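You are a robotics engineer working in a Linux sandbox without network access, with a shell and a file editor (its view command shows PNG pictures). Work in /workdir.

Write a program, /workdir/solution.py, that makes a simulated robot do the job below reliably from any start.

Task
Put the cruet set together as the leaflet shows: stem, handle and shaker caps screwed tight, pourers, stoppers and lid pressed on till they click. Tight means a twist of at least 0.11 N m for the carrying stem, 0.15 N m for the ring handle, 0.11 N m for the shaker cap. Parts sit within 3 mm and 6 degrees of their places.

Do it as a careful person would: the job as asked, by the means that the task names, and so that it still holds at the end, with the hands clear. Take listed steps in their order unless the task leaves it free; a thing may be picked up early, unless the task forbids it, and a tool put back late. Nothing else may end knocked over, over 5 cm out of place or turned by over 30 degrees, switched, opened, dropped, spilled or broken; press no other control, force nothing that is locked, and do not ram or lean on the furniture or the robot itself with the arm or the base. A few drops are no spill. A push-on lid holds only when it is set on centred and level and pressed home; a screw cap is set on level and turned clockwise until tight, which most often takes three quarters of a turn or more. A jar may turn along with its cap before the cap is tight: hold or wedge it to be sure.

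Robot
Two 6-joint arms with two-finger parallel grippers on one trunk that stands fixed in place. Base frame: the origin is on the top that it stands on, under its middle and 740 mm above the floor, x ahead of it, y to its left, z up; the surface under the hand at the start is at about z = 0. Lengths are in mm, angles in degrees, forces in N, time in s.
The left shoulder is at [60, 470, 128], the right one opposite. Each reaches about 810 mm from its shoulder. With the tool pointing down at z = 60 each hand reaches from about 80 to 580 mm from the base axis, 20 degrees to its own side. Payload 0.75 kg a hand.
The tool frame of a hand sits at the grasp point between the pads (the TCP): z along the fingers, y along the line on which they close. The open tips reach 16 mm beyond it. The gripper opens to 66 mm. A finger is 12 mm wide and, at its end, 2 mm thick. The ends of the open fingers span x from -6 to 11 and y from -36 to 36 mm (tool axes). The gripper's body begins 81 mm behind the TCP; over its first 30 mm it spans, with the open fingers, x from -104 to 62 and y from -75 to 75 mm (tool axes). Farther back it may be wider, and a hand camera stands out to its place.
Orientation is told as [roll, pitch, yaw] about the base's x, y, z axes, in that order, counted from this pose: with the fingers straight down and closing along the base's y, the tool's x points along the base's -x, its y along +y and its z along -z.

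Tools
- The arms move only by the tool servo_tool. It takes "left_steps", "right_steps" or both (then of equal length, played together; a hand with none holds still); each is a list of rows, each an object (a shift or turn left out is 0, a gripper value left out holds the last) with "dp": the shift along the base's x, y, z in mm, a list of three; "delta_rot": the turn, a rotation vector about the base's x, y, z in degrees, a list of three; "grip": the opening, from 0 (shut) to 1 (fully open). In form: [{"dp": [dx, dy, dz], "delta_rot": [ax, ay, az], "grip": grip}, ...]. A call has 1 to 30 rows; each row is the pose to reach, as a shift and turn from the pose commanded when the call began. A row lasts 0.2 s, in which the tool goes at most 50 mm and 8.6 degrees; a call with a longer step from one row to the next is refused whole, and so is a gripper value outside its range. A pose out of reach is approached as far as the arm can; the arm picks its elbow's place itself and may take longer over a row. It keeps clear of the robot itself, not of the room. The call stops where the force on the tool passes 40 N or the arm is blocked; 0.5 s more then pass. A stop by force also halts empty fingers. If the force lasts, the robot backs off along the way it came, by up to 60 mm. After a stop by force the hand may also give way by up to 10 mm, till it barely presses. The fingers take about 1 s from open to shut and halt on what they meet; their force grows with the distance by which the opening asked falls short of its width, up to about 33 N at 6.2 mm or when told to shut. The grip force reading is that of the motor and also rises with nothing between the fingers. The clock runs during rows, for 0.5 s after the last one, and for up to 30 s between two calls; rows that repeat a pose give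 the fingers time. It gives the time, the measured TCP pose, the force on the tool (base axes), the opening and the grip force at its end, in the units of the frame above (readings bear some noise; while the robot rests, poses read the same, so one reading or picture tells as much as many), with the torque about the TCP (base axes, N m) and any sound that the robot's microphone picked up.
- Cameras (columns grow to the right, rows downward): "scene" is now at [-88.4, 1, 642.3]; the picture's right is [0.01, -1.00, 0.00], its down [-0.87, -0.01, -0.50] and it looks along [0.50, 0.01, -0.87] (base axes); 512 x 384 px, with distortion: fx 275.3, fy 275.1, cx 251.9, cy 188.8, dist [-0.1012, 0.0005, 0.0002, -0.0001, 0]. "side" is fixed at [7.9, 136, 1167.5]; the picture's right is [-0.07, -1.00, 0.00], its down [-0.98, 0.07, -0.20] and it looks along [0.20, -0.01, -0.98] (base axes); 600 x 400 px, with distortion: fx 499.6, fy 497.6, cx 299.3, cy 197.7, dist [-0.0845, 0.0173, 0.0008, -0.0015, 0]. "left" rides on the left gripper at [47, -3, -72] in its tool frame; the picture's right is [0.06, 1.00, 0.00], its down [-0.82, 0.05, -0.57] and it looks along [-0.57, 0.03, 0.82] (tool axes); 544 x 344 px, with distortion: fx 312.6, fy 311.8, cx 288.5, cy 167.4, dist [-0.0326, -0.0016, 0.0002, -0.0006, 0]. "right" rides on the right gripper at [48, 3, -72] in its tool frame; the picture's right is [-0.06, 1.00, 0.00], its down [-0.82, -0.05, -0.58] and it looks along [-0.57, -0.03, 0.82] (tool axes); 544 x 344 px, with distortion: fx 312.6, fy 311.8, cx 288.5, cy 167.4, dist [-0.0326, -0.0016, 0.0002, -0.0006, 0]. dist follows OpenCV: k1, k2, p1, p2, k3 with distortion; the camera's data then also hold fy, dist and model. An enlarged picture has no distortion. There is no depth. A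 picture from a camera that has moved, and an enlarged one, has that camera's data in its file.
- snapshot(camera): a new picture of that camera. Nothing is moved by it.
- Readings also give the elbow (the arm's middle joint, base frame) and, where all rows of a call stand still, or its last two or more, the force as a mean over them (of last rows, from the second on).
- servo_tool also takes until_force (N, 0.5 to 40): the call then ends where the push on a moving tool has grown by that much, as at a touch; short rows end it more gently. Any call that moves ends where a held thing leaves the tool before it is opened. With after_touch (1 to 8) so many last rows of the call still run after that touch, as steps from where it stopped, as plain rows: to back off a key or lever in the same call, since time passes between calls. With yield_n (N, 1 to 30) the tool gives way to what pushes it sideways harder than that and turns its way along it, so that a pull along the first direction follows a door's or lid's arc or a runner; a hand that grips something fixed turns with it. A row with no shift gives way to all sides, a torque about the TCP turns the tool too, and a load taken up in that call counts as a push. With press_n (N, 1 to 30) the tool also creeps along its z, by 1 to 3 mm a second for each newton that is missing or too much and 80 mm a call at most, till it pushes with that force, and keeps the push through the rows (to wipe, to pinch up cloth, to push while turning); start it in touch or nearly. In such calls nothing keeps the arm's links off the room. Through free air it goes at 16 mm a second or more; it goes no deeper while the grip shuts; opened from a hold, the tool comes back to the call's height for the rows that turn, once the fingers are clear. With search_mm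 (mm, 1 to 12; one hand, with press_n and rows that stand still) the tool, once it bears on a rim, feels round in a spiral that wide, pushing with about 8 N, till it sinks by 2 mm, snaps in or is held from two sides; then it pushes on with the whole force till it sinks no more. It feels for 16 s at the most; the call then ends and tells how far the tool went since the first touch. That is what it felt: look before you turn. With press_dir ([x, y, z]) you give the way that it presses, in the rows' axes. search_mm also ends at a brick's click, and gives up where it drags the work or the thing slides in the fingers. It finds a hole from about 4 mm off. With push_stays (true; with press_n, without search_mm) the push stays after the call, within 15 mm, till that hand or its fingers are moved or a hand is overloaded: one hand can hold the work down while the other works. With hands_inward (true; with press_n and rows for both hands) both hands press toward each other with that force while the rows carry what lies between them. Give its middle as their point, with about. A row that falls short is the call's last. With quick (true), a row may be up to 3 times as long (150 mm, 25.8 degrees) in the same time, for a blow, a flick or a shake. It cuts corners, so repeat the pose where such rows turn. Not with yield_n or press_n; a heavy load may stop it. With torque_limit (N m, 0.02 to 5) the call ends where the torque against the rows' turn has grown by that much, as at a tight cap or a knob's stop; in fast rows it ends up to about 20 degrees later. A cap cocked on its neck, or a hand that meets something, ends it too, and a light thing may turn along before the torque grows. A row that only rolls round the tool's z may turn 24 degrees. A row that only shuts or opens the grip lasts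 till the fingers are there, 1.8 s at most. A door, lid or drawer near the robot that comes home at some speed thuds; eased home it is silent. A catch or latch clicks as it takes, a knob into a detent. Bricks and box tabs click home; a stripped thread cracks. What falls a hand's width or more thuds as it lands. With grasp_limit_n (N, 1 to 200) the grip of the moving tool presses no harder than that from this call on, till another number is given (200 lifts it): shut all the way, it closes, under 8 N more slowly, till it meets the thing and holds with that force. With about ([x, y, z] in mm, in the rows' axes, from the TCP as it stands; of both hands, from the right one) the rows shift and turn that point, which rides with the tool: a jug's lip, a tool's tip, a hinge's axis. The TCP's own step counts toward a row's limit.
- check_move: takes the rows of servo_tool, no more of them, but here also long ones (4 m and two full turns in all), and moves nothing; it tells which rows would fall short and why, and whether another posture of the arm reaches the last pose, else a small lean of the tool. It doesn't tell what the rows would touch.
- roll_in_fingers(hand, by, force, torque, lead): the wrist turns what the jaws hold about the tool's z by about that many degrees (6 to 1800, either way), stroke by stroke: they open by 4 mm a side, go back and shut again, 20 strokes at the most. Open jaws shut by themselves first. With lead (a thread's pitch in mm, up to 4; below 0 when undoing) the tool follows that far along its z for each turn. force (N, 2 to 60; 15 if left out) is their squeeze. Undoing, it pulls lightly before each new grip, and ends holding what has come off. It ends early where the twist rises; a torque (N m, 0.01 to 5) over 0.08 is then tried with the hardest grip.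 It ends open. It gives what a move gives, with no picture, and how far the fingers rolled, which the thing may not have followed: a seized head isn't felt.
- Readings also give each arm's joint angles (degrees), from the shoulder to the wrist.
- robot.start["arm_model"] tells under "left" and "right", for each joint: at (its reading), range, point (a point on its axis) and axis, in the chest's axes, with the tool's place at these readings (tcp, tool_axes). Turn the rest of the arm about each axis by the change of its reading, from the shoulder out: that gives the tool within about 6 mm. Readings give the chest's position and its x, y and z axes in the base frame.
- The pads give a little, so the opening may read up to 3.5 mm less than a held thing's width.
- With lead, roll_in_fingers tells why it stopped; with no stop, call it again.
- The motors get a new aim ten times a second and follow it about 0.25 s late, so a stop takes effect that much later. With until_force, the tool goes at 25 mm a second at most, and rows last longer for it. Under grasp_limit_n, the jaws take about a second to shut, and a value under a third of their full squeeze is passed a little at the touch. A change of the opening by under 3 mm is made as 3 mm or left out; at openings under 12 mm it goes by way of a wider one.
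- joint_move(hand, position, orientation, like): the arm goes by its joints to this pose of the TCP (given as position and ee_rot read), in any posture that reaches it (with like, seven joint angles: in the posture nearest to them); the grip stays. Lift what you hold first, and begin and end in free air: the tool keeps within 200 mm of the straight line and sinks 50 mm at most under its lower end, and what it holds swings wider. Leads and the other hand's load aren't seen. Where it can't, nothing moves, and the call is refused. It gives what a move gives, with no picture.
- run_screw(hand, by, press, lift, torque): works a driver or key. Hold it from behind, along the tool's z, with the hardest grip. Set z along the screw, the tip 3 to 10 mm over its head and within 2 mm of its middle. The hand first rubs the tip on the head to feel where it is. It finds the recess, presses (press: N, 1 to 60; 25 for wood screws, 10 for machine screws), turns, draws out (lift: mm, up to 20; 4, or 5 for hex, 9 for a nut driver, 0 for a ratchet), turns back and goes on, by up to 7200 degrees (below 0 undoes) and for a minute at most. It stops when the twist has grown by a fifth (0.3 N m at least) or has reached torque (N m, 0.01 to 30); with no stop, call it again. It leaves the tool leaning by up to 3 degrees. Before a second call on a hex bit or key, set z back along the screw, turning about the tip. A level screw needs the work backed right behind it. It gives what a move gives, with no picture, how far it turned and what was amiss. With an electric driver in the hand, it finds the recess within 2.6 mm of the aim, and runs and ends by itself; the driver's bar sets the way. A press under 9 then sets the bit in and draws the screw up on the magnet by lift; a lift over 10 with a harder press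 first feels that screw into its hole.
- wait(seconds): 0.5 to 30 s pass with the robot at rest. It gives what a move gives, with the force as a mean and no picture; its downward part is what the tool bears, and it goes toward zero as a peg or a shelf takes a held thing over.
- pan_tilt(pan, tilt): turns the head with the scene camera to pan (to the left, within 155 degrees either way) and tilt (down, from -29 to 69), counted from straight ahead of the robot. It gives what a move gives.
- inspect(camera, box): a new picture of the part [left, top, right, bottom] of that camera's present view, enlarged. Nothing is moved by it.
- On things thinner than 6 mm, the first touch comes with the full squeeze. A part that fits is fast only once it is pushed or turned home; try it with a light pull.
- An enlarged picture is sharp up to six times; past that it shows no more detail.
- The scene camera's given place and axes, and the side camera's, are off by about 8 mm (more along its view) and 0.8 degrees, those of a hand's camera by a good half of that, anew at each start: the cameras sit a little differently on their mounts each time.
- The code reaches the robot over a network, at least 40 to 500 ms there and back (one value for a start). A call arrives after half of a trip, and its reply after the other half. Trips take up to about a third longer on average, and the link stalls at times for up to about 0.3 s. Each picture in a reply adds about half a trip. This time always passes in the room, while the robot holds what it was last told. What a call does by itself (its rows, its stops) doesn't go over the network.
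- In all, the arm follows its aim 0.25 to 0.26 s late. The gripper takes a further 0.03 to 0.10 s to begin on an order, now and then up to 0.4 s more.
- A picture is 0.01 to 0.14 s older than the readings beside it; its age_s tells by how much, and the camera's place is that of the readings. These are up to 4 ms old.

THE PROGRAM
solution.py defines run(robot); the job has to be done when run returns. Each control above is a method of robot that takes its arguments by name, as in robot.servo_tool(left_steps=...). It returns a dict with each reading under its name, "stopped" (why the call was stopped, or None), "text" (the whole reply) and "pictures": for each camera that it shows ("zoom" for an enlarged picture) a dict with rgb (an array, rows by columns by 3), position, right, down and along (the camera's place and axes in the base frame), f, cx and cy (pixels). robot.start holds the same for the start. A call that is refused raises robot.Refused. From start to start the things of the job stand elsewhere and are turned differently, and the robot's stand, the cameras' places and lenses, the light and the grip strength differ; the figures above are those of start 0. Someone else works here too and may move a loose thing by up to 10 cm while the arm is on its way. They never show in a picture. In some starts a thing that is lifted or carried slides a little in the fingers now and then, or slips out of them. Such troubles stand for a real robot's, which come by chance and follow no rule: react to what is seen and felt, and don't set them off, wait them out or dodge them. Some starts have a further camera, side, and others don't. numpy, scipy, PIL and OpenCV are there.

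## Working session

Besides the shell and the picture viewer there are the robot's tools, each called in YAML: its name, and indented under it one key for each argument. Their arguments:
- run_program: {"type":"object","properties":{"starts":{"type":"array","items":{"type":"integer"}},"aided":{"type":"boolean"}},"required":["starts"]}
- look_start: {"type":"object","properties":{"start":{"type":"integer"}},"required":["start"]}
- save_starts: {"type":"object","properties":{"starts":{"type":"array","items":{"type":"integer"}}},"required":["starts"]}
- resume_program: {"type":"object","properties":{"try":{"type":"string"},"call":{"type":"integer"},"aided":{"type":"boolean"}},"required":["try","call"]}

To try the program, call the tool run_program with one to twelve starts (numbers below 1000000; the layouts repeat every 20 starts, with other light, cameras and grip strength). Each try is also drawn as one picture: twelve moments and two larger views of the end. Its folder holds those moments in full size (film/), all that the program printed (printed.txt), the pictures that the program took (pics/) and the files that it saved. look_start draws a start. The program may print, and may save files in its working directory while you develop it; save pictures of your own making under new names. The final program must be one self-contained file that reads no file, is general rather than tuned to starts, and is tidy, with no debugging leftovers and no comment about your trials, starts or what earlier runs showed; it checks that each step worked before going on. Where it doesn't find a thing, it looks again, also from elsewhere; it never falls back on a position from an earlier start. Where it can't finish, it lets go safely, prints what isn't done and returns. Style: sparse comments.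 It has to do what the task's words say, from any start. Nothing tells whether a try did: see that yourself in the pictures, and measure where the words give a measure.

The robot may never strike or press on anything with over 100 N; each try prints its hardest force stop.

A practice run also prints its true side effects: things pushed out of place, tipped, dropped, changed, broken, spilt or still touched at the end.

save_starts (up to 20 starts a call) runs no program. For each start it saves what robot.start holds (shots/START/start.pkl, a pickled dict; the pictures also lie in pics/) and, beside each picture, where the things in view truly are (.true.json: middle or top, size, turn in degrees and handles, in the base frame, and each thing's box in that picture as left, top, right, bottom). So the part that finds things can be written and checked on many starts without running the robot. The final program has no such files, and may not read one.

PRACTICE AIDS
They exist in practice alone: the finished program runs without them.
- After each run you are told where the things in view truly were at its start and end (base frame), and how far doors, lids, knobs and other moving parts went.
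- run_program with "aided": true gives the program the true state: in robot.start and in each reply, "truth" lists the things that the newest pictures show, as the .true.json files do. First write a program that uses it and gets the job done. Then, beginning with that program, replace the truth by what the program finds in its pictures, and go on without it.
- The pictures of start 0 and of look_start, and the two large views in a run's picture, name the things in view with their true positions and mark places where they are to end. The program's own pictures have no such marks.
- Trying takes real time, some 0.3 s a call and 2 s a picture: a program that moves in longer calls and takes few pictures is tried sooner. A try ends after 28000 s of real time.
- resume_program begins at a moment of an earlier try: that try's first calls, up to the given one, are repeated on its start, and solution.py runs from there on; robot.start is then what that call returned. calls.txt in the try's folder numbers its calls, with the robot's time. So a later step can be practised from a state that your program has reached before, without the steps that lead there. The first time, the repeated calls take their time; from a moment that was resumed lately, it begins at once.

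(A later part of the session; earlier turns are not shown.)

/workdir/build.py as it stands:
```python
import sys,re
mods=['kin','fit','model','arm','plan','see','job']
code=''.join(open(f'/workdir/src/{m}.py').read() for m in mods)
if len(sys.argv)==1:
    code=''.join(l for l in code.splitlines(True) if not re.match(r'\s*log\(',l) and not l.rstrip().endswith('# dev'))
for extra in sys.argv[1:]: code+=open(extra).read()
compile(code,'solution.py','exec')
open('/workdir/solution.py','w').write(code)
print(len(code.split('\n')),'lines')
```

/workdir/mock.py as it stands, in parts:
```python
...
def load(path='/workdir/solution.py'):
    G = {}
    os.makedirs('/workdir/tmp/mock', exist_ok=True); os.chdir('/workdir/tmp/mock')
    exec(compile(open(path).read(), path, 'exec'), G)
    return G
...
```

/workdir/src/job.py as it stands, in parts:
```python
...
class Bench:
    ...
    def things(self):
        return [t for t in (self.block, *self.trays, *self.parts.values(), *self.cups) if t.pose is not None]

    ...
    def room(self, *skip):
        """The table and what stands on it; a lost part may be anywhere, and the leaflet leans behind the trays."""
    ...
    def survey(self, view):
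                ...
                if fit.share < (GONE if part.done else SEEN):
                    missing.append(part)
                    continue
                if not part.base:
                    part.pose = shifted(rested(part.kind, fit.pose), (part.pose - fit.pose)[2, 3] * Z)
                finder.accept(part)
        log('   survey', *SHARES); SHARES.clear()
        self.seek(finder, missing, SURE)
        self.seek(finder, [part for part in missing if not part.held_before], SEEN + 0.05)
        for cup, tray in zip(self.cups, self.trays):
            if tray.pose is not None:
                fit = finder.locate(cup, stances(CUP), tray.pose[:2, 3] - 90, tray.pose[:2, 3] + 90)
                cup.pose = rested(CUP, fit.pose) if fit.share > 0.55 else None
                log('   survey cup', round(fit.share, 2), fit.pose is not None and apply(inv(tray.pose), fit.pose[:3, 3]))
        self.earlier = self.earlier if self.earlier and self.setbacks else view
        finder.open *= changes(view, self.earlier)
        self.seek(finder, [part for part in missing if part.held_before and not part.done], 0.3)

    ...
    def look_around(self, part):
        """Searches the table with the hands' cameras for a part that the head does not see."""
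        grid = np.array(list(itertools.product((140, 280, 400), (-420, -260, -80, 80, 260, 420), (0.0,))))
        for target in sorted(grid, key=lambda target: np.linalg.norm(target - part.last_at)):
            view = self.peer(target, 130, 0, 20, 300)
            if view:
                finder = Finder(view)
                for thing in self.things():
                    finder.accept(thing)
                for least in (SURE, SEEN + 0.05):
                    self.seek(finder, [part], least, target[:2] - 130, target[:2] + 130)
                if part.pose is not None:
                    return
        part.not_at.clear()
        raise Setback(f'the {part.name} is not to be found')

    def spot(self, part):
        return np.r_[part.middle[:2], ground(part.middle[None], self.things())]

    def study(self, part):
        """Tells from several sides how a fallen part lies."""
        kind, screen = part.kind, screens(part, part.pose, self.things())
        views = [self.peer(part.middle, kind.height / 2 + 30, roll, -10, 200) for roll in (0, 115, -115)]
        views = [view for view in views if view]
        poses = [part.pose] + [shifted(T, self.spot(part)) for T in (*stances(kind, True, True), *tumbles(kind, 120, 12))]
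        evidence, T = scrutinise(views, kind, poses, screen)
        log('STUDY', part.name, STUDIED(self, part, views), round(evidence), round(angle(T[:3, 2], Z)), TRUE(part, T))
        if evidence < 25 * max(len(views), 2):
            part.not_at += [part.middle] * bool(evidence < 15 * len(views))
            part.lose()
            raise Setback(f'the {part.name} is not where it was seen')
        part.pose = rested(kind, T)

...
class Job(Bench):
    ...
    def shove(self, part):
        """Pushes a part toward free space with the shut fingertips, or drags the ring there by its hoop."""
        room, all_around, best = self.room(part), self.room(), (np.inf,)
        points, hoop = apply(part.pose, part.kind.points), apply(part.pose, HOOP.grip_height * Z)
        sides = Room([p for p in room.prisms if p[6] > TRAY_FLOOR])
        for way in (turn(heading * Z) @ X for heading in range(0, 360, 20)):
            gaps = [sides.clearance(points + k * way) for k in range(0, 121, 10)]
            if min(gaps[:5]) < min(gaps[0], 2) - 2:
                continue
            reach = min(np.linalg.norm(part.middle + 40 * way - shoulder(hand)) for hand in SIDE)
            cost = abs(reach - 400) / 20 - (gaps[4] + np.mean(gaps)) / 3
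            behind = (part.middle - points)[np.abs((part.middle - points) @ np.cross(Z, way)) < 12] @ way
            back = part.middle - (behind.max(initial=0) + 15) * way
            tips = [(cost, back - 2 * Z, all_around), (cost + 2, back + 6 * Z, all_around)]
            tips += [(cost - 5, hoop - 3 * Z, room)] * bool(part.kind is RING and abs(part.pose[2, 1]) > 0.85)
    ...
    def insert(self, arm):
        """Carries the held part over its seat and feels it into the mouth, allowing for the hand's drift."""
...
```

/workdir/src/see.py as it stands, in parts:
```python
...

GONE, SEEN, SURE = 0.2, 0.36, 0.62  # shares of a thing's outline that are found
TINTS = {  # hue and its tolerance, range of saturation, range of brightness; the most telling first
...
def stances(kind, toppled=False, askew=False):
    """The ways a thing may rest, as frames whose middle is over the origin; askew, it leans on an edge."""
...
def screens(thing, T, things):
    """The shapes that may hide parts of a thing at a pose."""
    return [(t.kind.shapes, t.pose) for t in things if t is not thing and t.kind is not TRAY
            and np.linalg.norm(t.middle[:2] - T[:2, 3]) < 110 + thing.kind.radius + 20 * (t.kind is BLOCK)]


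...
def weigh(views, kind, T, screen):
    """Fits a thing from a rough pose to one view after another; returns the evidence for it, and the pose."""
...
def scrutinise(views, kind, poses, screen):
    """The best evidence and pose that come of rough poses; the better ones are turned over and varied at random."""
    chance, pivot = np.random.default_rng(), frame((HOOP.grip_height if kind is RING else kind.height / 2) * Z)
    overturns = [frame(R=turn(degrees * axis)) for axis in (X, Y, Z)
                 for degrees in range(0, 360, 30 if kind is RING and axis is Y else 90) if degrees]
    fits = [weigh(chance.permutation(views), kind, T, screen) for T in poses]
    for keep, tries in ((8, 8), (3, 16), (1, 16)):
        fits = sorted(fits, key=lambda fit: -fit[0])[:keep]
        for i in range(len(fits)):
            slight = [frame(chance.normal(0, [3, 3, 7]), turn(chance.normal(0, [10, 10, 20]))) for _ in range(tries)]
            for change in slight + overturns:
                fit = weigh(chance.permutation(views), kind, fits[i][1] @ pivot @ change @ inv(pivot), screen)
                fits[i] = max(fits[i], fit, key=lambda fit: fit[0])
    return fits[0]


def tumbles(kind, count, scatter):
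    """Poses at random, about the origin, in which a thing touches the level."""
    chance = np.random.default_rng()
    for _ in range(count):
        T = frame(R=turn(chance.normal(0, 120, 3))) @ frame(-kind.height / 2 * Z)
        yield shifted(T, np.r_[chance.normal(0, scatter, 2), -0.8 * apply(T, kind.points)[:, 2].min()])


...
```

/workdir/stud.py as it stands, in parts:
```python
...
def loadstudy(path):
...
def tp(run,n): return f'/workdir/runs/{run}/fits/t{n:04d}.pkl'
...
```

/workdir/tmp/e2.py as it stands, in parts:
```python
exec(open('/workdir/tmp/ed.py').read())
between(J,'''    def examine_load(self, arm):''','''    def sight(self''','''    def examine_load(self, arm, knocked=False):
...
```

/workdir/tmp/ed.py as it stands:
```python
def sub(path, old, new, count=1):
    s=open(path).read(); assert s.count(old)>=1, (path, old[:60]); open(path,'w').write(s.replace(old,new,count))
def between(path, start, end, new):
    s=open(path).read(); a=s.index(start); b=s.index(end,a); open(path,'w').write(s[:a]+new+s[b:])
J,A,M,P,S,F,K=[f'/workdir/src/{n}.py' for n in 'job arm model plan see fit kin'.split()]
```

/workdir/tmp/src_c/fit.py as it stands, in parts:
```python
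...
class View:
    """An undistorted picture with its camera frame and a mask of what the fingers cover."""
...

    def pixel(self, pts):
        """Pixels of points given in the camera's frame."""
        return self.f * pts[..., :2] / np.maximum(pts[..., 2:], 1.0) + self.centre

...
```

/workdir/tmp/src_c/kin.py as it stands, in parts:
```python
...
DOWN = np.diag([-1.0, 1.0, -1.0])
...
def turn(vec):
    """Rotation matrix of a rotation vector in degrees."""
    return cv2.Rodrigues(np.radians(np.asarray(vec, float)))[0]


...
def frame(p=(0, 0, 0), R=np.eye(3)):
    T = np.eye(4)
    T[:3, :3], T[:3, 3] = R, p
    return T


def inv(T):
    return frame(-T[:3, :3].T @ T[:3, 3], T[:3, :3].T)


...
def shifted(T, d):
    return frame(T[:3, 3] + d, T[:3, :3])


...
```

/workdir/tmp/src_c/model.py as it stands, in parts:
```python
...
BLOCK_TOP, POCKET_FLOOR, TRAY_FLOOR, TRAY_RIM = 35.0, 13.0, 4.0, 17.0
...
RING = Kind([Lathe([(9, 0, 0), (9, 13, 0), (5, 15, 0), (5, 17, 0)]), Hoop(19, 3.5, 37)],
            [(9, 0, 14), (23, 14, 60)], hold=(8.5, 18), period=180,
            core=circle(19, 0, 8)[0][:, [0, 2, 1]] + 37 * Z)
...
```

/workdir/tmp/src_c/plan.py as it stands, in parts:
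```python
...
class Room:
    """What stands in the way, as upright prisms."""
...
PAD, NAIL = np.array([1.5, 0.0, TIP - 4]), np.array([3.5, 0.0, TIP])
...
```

```bash
cd /workdir && cat > tmp/x.py <<'E'
exec(open('/workdir/tmp/ed.py').read())
sub(F,'''    def pixel(self, pts):
''','''    def reduced(self, scale):
        """The same view in fewer pixels, where a fit is rougher but finds its way from farther off."""
        rgb = cv2.resize(self.rgb, None, fx=scale, fy=scale, interpolation=cv2.INTER_AREA)
        cx, cy = scale * (self.centre + 0.5)
        view = View({'rgb': rgb, 'f': scale * self.f, 'cx': cx, 'cy': cy}, self.camera)
        view.covered = cv2.resize(self.covered, rgb.shape[1::-1], interpolation=cv2.INTER_NEAREST)
        return view

    def pixel(self, pts):
''')
E
python3 - < tmp/x.py
cat > tmp/x.py <<'E'
import sys; sys.path.insert(0,'/workdir')
from stud import *
j,p,views,t=loadstudy(tp('038_start1027',1058))
screen=screens(p,p.pose,j.things()); T=pickle.load(open('/workdir/tmp/T.pkl','rb'))
pv=frame(37*Z); print([(v.f,v.size) for v in views])
for sc in (0.4,0.25):
 small=[v.reduced(sc) for v in views]; t0=time.process_time()
 def w(o,U):
    e,U=weigh([small[k] for k in o],RING,U,screen); return f'{e:.0f}/{weigh([views[k] for k in o],RING,U,screen)[0]:.0f}'
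 for name,ax in (('X',X),('Y',Y),('Z',Z)):
  for d in (10,15,20,30):
    print(sc,name,d,*[w(o,T@pv@frame(R=turn(s*d*ax))@inv(pv)) for s in (1,-1) for o in ((0,1,2),(1,2,0),(2,0,1))])
 print(time.process_time()-t0)
E
python3 - < tmp/x.py
```

```text
[(877.8, array([544, 346])), (656.9, array([544, 346])), (815.8, array([544, 346]))]
0.4 X 10 52/58 79/213 32/2 54/91 59/215 48/35
0.4 X 15 17/-17 74/214 33/5 35/9 60/194 45/47
0.4 X 20 17/14 20/12 25/-10 15/-11 43/105 14/-36
0.4 X 30 0/-51 16/-37 12/-9 2/-23 -3/-13 7/-50
0.4 Y 10 68/214 70/214 82/214 78/214 79/213 58/215
0.4 Y 15 25/162 55/152 66/158 72/120 54/150 57/153
0.4 Y 20 28/156 48/135 46/163 24/144 47/30 54/152
0.4 Y 30 27/164 48/138 60/166 39/144 44/115 38/141
0.4 Z 10 56/80 77/213 51/43 67/211 79/214 43/27
0.4 Z 15 60/65 64/184 37/8 44/45 80/214 36/2
0.4 Z 20 45/25 44/179 40/11 38/16 34/10 30/-26
0.4 Z 30 25/-7 43/20 28/-7 22/-6 21/-21 26/-19
11.676772356999999
0.25 X 10 39/59 41/214 31/27 41/91 45/149 44/93
0.25 X 15 31/56 44/181 32/-16 39/126 44/215 46/11
0.25 X 20 25/-7 33/-12 24/-9 26/-19 42/106 40/3
0.25 X 30 18/3 21/-40 10/-18 13/-35 21/-4 21/-65
0.25 Y 10 22/152 41/108 48/137 35/128 42/210 43/214
0.25 Y 15 24/161 38/123 44/162 31/-20 41/122 44/215
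0.25 Y 20 33/117 44/113 40/164 28/142 41/115 35/152
0.25 Y 30 29/162 42/134 37/165 23/14 41/77 32/136
0.25 Z 10 44/42 38/172 41/39 47/144 44/38 27/28
0.25 Z 15 41/33 42/83 39/20 45/143 40/8 35/42
0.25 Z 20 38/30 40/140 26/11 29/27 34/2 23/-13
0.25 Z 30 29/-1 27/17 29/5 31/-6 26/-20 28/-23
10.445785252999999
```

```bash
cd /workdir && cp tmp/src_c/fit.py src/fit.py && cat > tmp/x.py <<'E'
exec(open('/workdir/tmp/ed.py').read())
sub(S,"30 if kind is RING and axis is Y else 90","15 if kind is RING and axis is Y else 90")
E
python3 - < tmp/x.py; (timeout 570 python3 drops.py 0 2 > tmp/d0.txt 2>&1 & timeout 570 python3 drops.py 1 2 > tmp/d1.txt 2>&1; wait); cat tmp/d0.txt tmp/d1.txt | grep -oE "^[^:]*: [A-Za-z]+ \['[0-9.]+', '[0-9.]+'\]" | awk -F"'" '{print $4, $0}' | sort -n | head -12; grep -n "setbacks" src/*.py | grep -v devhook
```

```text
0.11 028_start264 vinegar pourer: MISSING ['0.21', '0.11']
0.11 028_start269 oil pourer: MISSING ['0.15', '0.11']
0.13 030_start334 oil pourer: MISSING ['0.27', '0.13']
0.42 028_start271 oil cruet: ok ['0.35', '0.42']
0.43 030_start339 ring: OFF ['0.37', '0.43']
0.47 028_start269 salt cap: OFF ['0.6', '0.47']
0.5 030_start336 pepper shaker: OFF ['0.4', '0.5']
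0.51 030_start335 salt shaker: OFF ['0.4', '0.51']
0.52 030_start339 pepper shaker: ok ['0.39', '0.52']
0.53 028_start262 ring: ok ['0.51', '0.53']
0.53 028_start268 pepper shaker: ok ['0.39', '0.53']
0.53 028_start269 ring: ok ['0.53', '0.53']
src/job.py:45:        self.head_error, self.earlier, self.setbacks = np.eye(4), None, 0
src/job.py:135:        self.earlier = self.earlier if self.earlier and self.setbacks else view
src/job.py:145:                if least < SURE and self.setbacks:
src/job.py:329:        return self.chance.uniform(0, 3 * self.setbacks) + 5 * alike
src/job.py:420:        others = [shifted(T, self.spot(part)) for T in stances(kind, True, self.setbacks > 0) if kind in TIPPY]
src/job.py:423:            part.not_at += [part.middle] * (fit.share < GONE or self.setbacks > 1)
src/job.py:573:            nudge = likeliest(stops - goal[:3, 3], 2 + 2 * self.setbacks) - drift
src/job.py:781:        for self.setbacks in range(12):
src/job.py:783:                if self.setbacks:
src/job.py:784:                    self.withdraw(keep=self.setbacks % 3 > 0)
```

```bash
cd /workdir && cat > tmp/x.py <<'E'
exec(open('/workdir/tmp/ed.py').read())
sub(S,"GONE, SEEN, SURE = 0.2, 0.36, 0.62","GONE, SEEN, LIKELY, SURE = 0.2, 0.36, 0.41, 0.62")
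sub(J,"if not part.held_before], SEEN + 0.05)","if not part.held_before], LIKELY)")
sub(J,"not part.done], 0.3)","not part.done], LIKELY)")
sub(J,"for least in (SURE, SEEN + 0.05):","for least in (SURE, LIKELY):")
sub(J,"self.chance.uniform(0, 3 * self.setbacks)","self.chance.uniform(0, 3 * min(self.setbacks, 6))")
sub(J,"for self.setbacks in range(12):","for self.setbacks in range(18):")
sub(J,'''        poses = [part.pose] + [shifted(T, self.spot(part)) for T in (*stances(kind, True, True), *tumbles(kind, 120, 12))]
        evidence, T = scrutinise(views, kind, poses, screen)
''','''        poses = [shifted(T, self.spot(part)) for T in (*stances(kind, True, True), *tumbles(kind, 120, 12))]
        evidence, T = scrutinise(views, kind, [part.pose] + poses, screen)
''')
E
python3 - < tmp/x.py; python3 build.py; python3 lint.py; R='^/workdir/runs/(032|038|031_start1003)'
(python3 stud.py 0 2 "$R" > tmp/d0.txt 2>&1 & python3 stud.py 1 2 "$R" > tmp/d1.txt 2>&1; wait); cat tmp/d0.txt tmp/d1.txt | wc -l;  cat tmp/d0.txt tmp/d1.txt | grep -v " ok " | sort | cut -c1-150
```

```text
2063 lines
unused arg inside margin
unused arg contour eye
write-only attrs []
1751 122 for (cost, tip, near), arm, spin, lean in itertools.product(tips, self.arms, range(0, 360, 45), (0, -20, 20)):
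Still running in the background as job /tmp/bash_jobs.1000/83bf1cacc2e6 (pid 15068).
```

```bash
cd /workdir && cat > tmp/y.py <<'E'
exec(open('/workdir/tmp/ed.py').read())
sub(J,'''            for (cost, tip, near), arm, spin, lean in itertools.product(tips, self.arms, range(0, 360, 45), (0, -20, 20)):
                R = turn(spin * Z) @ turn(lean * Y) @ DOWN
                T = frame(tip - R @ NAIL, R)
''','''            for (cost, tip, near), arm, R in itertools.product(tips, self.arms, attitudes):
                T = frame(tip - R @ NAIL, R)
''')
sub(J,'''        sides = Room([p for p in room.prisms if p[6] > TRAY_FLOOR])
        for way in''','''        sides = Room([p for p in room.prisms if p[6] > TRAY_FLOOR])
        attitudes = [turn(spin * Z) @ turn(lean * Y) @ DOWN for spin in range(0, 360, 45) for lean in (0, -20, 20)]
        for way in''')
E
python3 - < tmp/y.py; sed -n 1,156p src/arm.py
```

```text
# ---------------------------------------------------------------- cameras and arms

class Setback(Exception):
    """A step did not work out and has to be begun again."""


def enlarge(robot, name, camera, points):
    """A picture of the part of a camera's view that holds the given points."""
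    lens = robot.start['pictures'][name]
    size = np.array(lens['rgb'].shape[1::-1], float)
    c = apply(inv(camera), points)
    xy = np.clip(c[:, :2] / np.maximum(c[:, 2:], 10), -1.1, 1.1)
    uv = xy * (1 + lens['dist'][0] * (xy ** 2).sum(1, keepdims=True)) * lens['f'] + [lens['cx'], lens['cy']]
    low, high = np.clip(uv.min(0), 0, size), np.clip(uv.max(0), 0, size)
    half = size / 2 * np.clip(max((high - low) / size), 0.35, 1)
    centre = np.clip((low + high) / 2, half, size - half)
    box = np.clip(np.round(np.r_[centre - half, centre + half]), 0, np.r_[size, size])
    return robot.inspect(camera=name, box=[int(b) for b in box])['pictures']['zoom']


def padded(points, margin):
    return np.concatenate([points + s * margin * axis for s in (-1, 1) for axis in (X, Y)])


def between(hand, a, b, stride, swing):
    """Tool frames along the line from one set of joint angles (left out) to another, in steps no longer than given."""
    rough = [fk(hand, q) for q in np.linspace(a, b, 6)]
    gaps = np.array([pose_gap(T, U) for T, U in zip(rough, rough[1:])]).reshape(-1, 2, 3)
    n = int(5 * (np.linalg.norm(gaps, axis=2) / [stride, swing]).max()) + 1
    return [fk(hand, q) for q in np.linspace(a, b, n + 1)[1:]]


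class Arm:
    """One arm. Its poses are true ones: the readings, corrected by the calibrated joint offsets.

    The joints sag under the arm's weight and lag in friction, and the commanded pose, aim, allows for both:
    drive tells from -1 to 1 which way each joint is being moved, and trim is the sag learnt on the spot.
    """

    GIVE = np.array([0.3, 0.18, 0.18, 0.5, 0.5, 0.5])  # degrees for each N m

    def __init__(self, robot, hand):
        self.robot, self.hand = robot, hand
        self.offsets, self.drive, self.trim = np.zeros((3, 6))
        self.load = self.in_hand = None
        self.heard = set()
        self.note({**robot.start, 'text': ''})
        self.aim, self.adrift = self.aim_for(self.pose), True
        self.nominal = self.mount = inv(self.read) @ camera_frame(robot.start['pictures'][hand])

    def note(self, reply):
        self.reply, self.read = reply, read_pose(reply, self.hand)
        self.width, self.joints = reply[self.hand + '_width'], ik(self.hand, self.read)
        self.heard.update(sound for sound in ('snap', 'click', 'crack') if sound in reply['text'])
        if self.load:
            self.load.pose = self.pose @ self.in_hand

    @property
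    def pose(self):
        return fk(self.hand, ik(self.hand, self.read) + self.offsets)

    def aim_for(self, T, force=0.0):
        """The next command on a path: it brings the tool to a frame, where it bears down with a force."""
        q, reach = ik(self.hand, T), np.linalg.norm(span(self.hand, T)[:2])
        levers = np.array([(fk(self.hand, q + 0.01 * e) - fk(self.hand, q))[2, 3] for e in np.eye(6)]) if force else 0
        q = q - self.offsets - self.GIVE * force * levers / np.radians(0.01) / 1000
        self.drive, self.joints = np.clip(self.drive + (q - self.joints) / 0.04, -1, 1), q
        sag, lag = [0, 0.0023 * reach, 0.57, 0, 0, 0], [0.23, 0.0012 * reach, 0.35, 0.11, 0.06, 0.25]
        return fk(self.hand, q - self.trim - sag + self.drive * lag)

    def anchor(self):
        """Sets the command anew in free air, since a stop leaves it unknown."""
        if self.adrift:
            aim = self.aim_for(self.pose)
            rot = Rotation.from_matrix(aim[:3, :3] @ DOWN).as_euler('xyz', degrees=True)
            try:
                self.note(self.robot.joint_move(hand=self.hand, position=aim[:3, 3].tolist(), orientation=rot.tolist(),
                                                like=list(self.reply[self.hand + '_joint angles'])))
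                self.aim, self.adrift = aim, False
            except self.robot.Refused:
                pass

    def send(self, rows, **options):
        self.note(self.robot.servo_tool(**{self.hand + '_steps': rows}, **options))
        short = 'out of reach' in self.reply['text']
        if self.reply['stopped'] or short:
            self.aim, self.adrift = self.read, True
        if self.load and self.width < self.load.kind.width - 7:
            lost, self.load = self.load, None
            lost.lose()
            raise Setback(f'the {lost.name} has slipped out of the fingers')
        if short:
            raise Setback(f'the {self.hand} arm has fallen short')
        return self.reply['stopped']

    def command(self, aims, **options):
        """Runs through commanded frames; tells why it stopped early, if it did."""
        path = [self.aim]
        for T in aims:
            last, gap = path[-1], pose_gap(T, path[-1])
            n = int(max(np.linalg.norm(gap[:3]) / 45, np.linalg.norm(gap[3:]) / 8.2)) + 1
            path += [step_pose(last, gap * k / n) for k in range(1, n + 1)]
        for part in np.array_split(path[1:], 1 + (len(path) - 2) // 30):
            gaps = [pose_gap(T, self.aim).tolist() for T in part]
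            self.aim = part[-1]
            if self.send([{'dp': g[:3], 'delta_rot': g[3:]} for g in gaps], **options):
                return self.reply['stopped']
        return None

    def play(self, poses, **options):
        return self.command([self.aim_for(T) for T in poses], **options)

    def follow(self, postures):
        """Moves through free air along a path of joint angles, starting and ending gently."""
        path, self.trim = [fk(self.hand, postures[0])], np.zeros(6)
        path += [T for a, b in zip(postures, postures[1:]) for T in between(self.hand, a, b, 38.0, 7.5)]
        first, last = (step_pose(T, pose_gap(U, T) / 2) for T, U in (path[:2], path[-2:]))
        if self.play([first, *path[1:-1], last, path[-1], path[-1]]):
            raise Setback(f'the {self.hand} arm was stopped on its way')

    def glide(self, a, b, stride=4.0):
        """Moves straight from one tool frame to a nearby one."""
        gap = pose_gap(b, a)
        n = int(max(np.linalg.norm(gap[:3]) / stride, np.linalg.norm(gap[3:]) / 6)) + 1
        if self.play([step_pose(a, gap * min(k, n) / n) for k in range(1, n + 2)]):
            raise Setback(f'the {self.hand} hand was stopped')

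    def settle(self, T, point, gaps=(), way=Z, within=0.7):
        """Brings a point of the tool to where it lies at T, by way of halts at gaps before it; returns the miss."""
        here = self.pose
        for k, gap in enumerate((*gaps, 0, 0, 0, 0)):
            goal = shifted(T, gap * way)
            self.glide(here, goal, stride=4 + gap / 4 + np.linalg.norm((goal - here)[:3, 3]) / 8)
            here, miss = goal, apply(self.pose, point) - apply(goal, point)
            log('   settle', k, gap, miss)
            near = np.linalg.norm(miss * [1, 1, 0.5]) < within * (1 + 0.25 * (k - len(gaps)))
            if not gap and (near or (k and miss @ way > 4)):
                break
            error = wrap(ik(self.hand, self.pose) - ik(self.hand, goal))
            self.trim = np.clip(self.trim + (0.5 if k else 0.85) * error, -1.2, 1.2)
        return miss

    @property
    def twist(self):
        """The torque against a clockwise turn, with the wrist's own friction in it."""
        return -self.read[:3, 2] @ self.reply[self.hand + '_torque']

    def open_to(self, width):
        if abs(width - self.width) > 2:
            self.send([{'grip': float(np.clip(width / 66.0, 0, 1))}], grasp_limit_n=200)

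    def shut(self):
        self.send([{'grip': 0.0}] * 3, grasp_limit_n=200)
```

```bash
cd /workdir; cat tmp/d0.txt tmp/d1.txt | wc -l; ls runs/032*/fits/t*.pkl runs/038*/fits/t*.pkl runs/031_start1003/fits/t*.pkl | wc -l; cat tmp/d0.txt tmp/d1.txt | grep -v " ok " | sort | cut -c1-150
```

```text
62
98
032 1028 0607 LOST STUDY salt cap  31 50  true [194.0, 202.0, 11.0] t0
```

```bash
cd /workdir; cat tmp/d0.txt tmp/d1.txt | wc -l; cat tmp/d0.txt tmp/d1.txt | grep -v " ok " | sort | cut -c1-150; grep "STUDY salt cap" runs/032_start1028/trace.txt | cut -c1-150;  cat tmp/d0.txt tmp/d1.txt | grep " ok " | grep -oE "STUDY [a-z ]+ [0-9]+" | awk '{print $NF}' | sort -n | head -5 | xargs
```

```text
98
032 1028 0607 LOST STUDY salt cap  31 50  true [194.0, 202.0, 11.0] t0
038 1027 0903 LOST STUDY ring  -15 26  true [390.0, -103.0, 19.0] t68
038 1027 0917 LOST STUDY ring  10 92  true [390.0, -103.0, 19.0] t68
038 1027 0931 LOST STUDY ring  -14 108  true [390.0, -103.0, 19.0] t68
038 1027 0945 LOST STUDY ring  20 29  true [390.0, -103.0, 19.0] t68
038 1027 0959 LOST STUDY ring  -13 93  true [390.0, -103.0, 19.0] t68
038 1027 0973 LOST STUDY ring  -19 40  true [390.0, -103.0, 19.0] t68
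038 1027 1030 LOST STUDY ring  2 121  true [390.0, -103.0, 19.0] t68
STUDY salt cap call 607 views [1, 1, 1] 27 47 <salt cap 194,202 z4-19 y-91 t0 err [ -3.1 -65.1  -1.3]>
STUDY salt cap call 628 views [1, 1, 1] 200 0 <salt cap 194,202 z4-19 y-91 t0 err [-2.9 -4.4  0.1]>
142 148 150 155 157
```

```bash
cd /workdir && rm -rf tmp/src_c && cp -r src tmp/src_c && python3 build.py && python3 lint.py && python3 build.py src/devhook.py exp/drop.py && df -h /workdir | tail -1
```

```text
2063 lines
unused arg inside margin
unused arg contour eye
write-only attrs []
2238 lines
/dev/vda        252G   11G   71G  14% /
```

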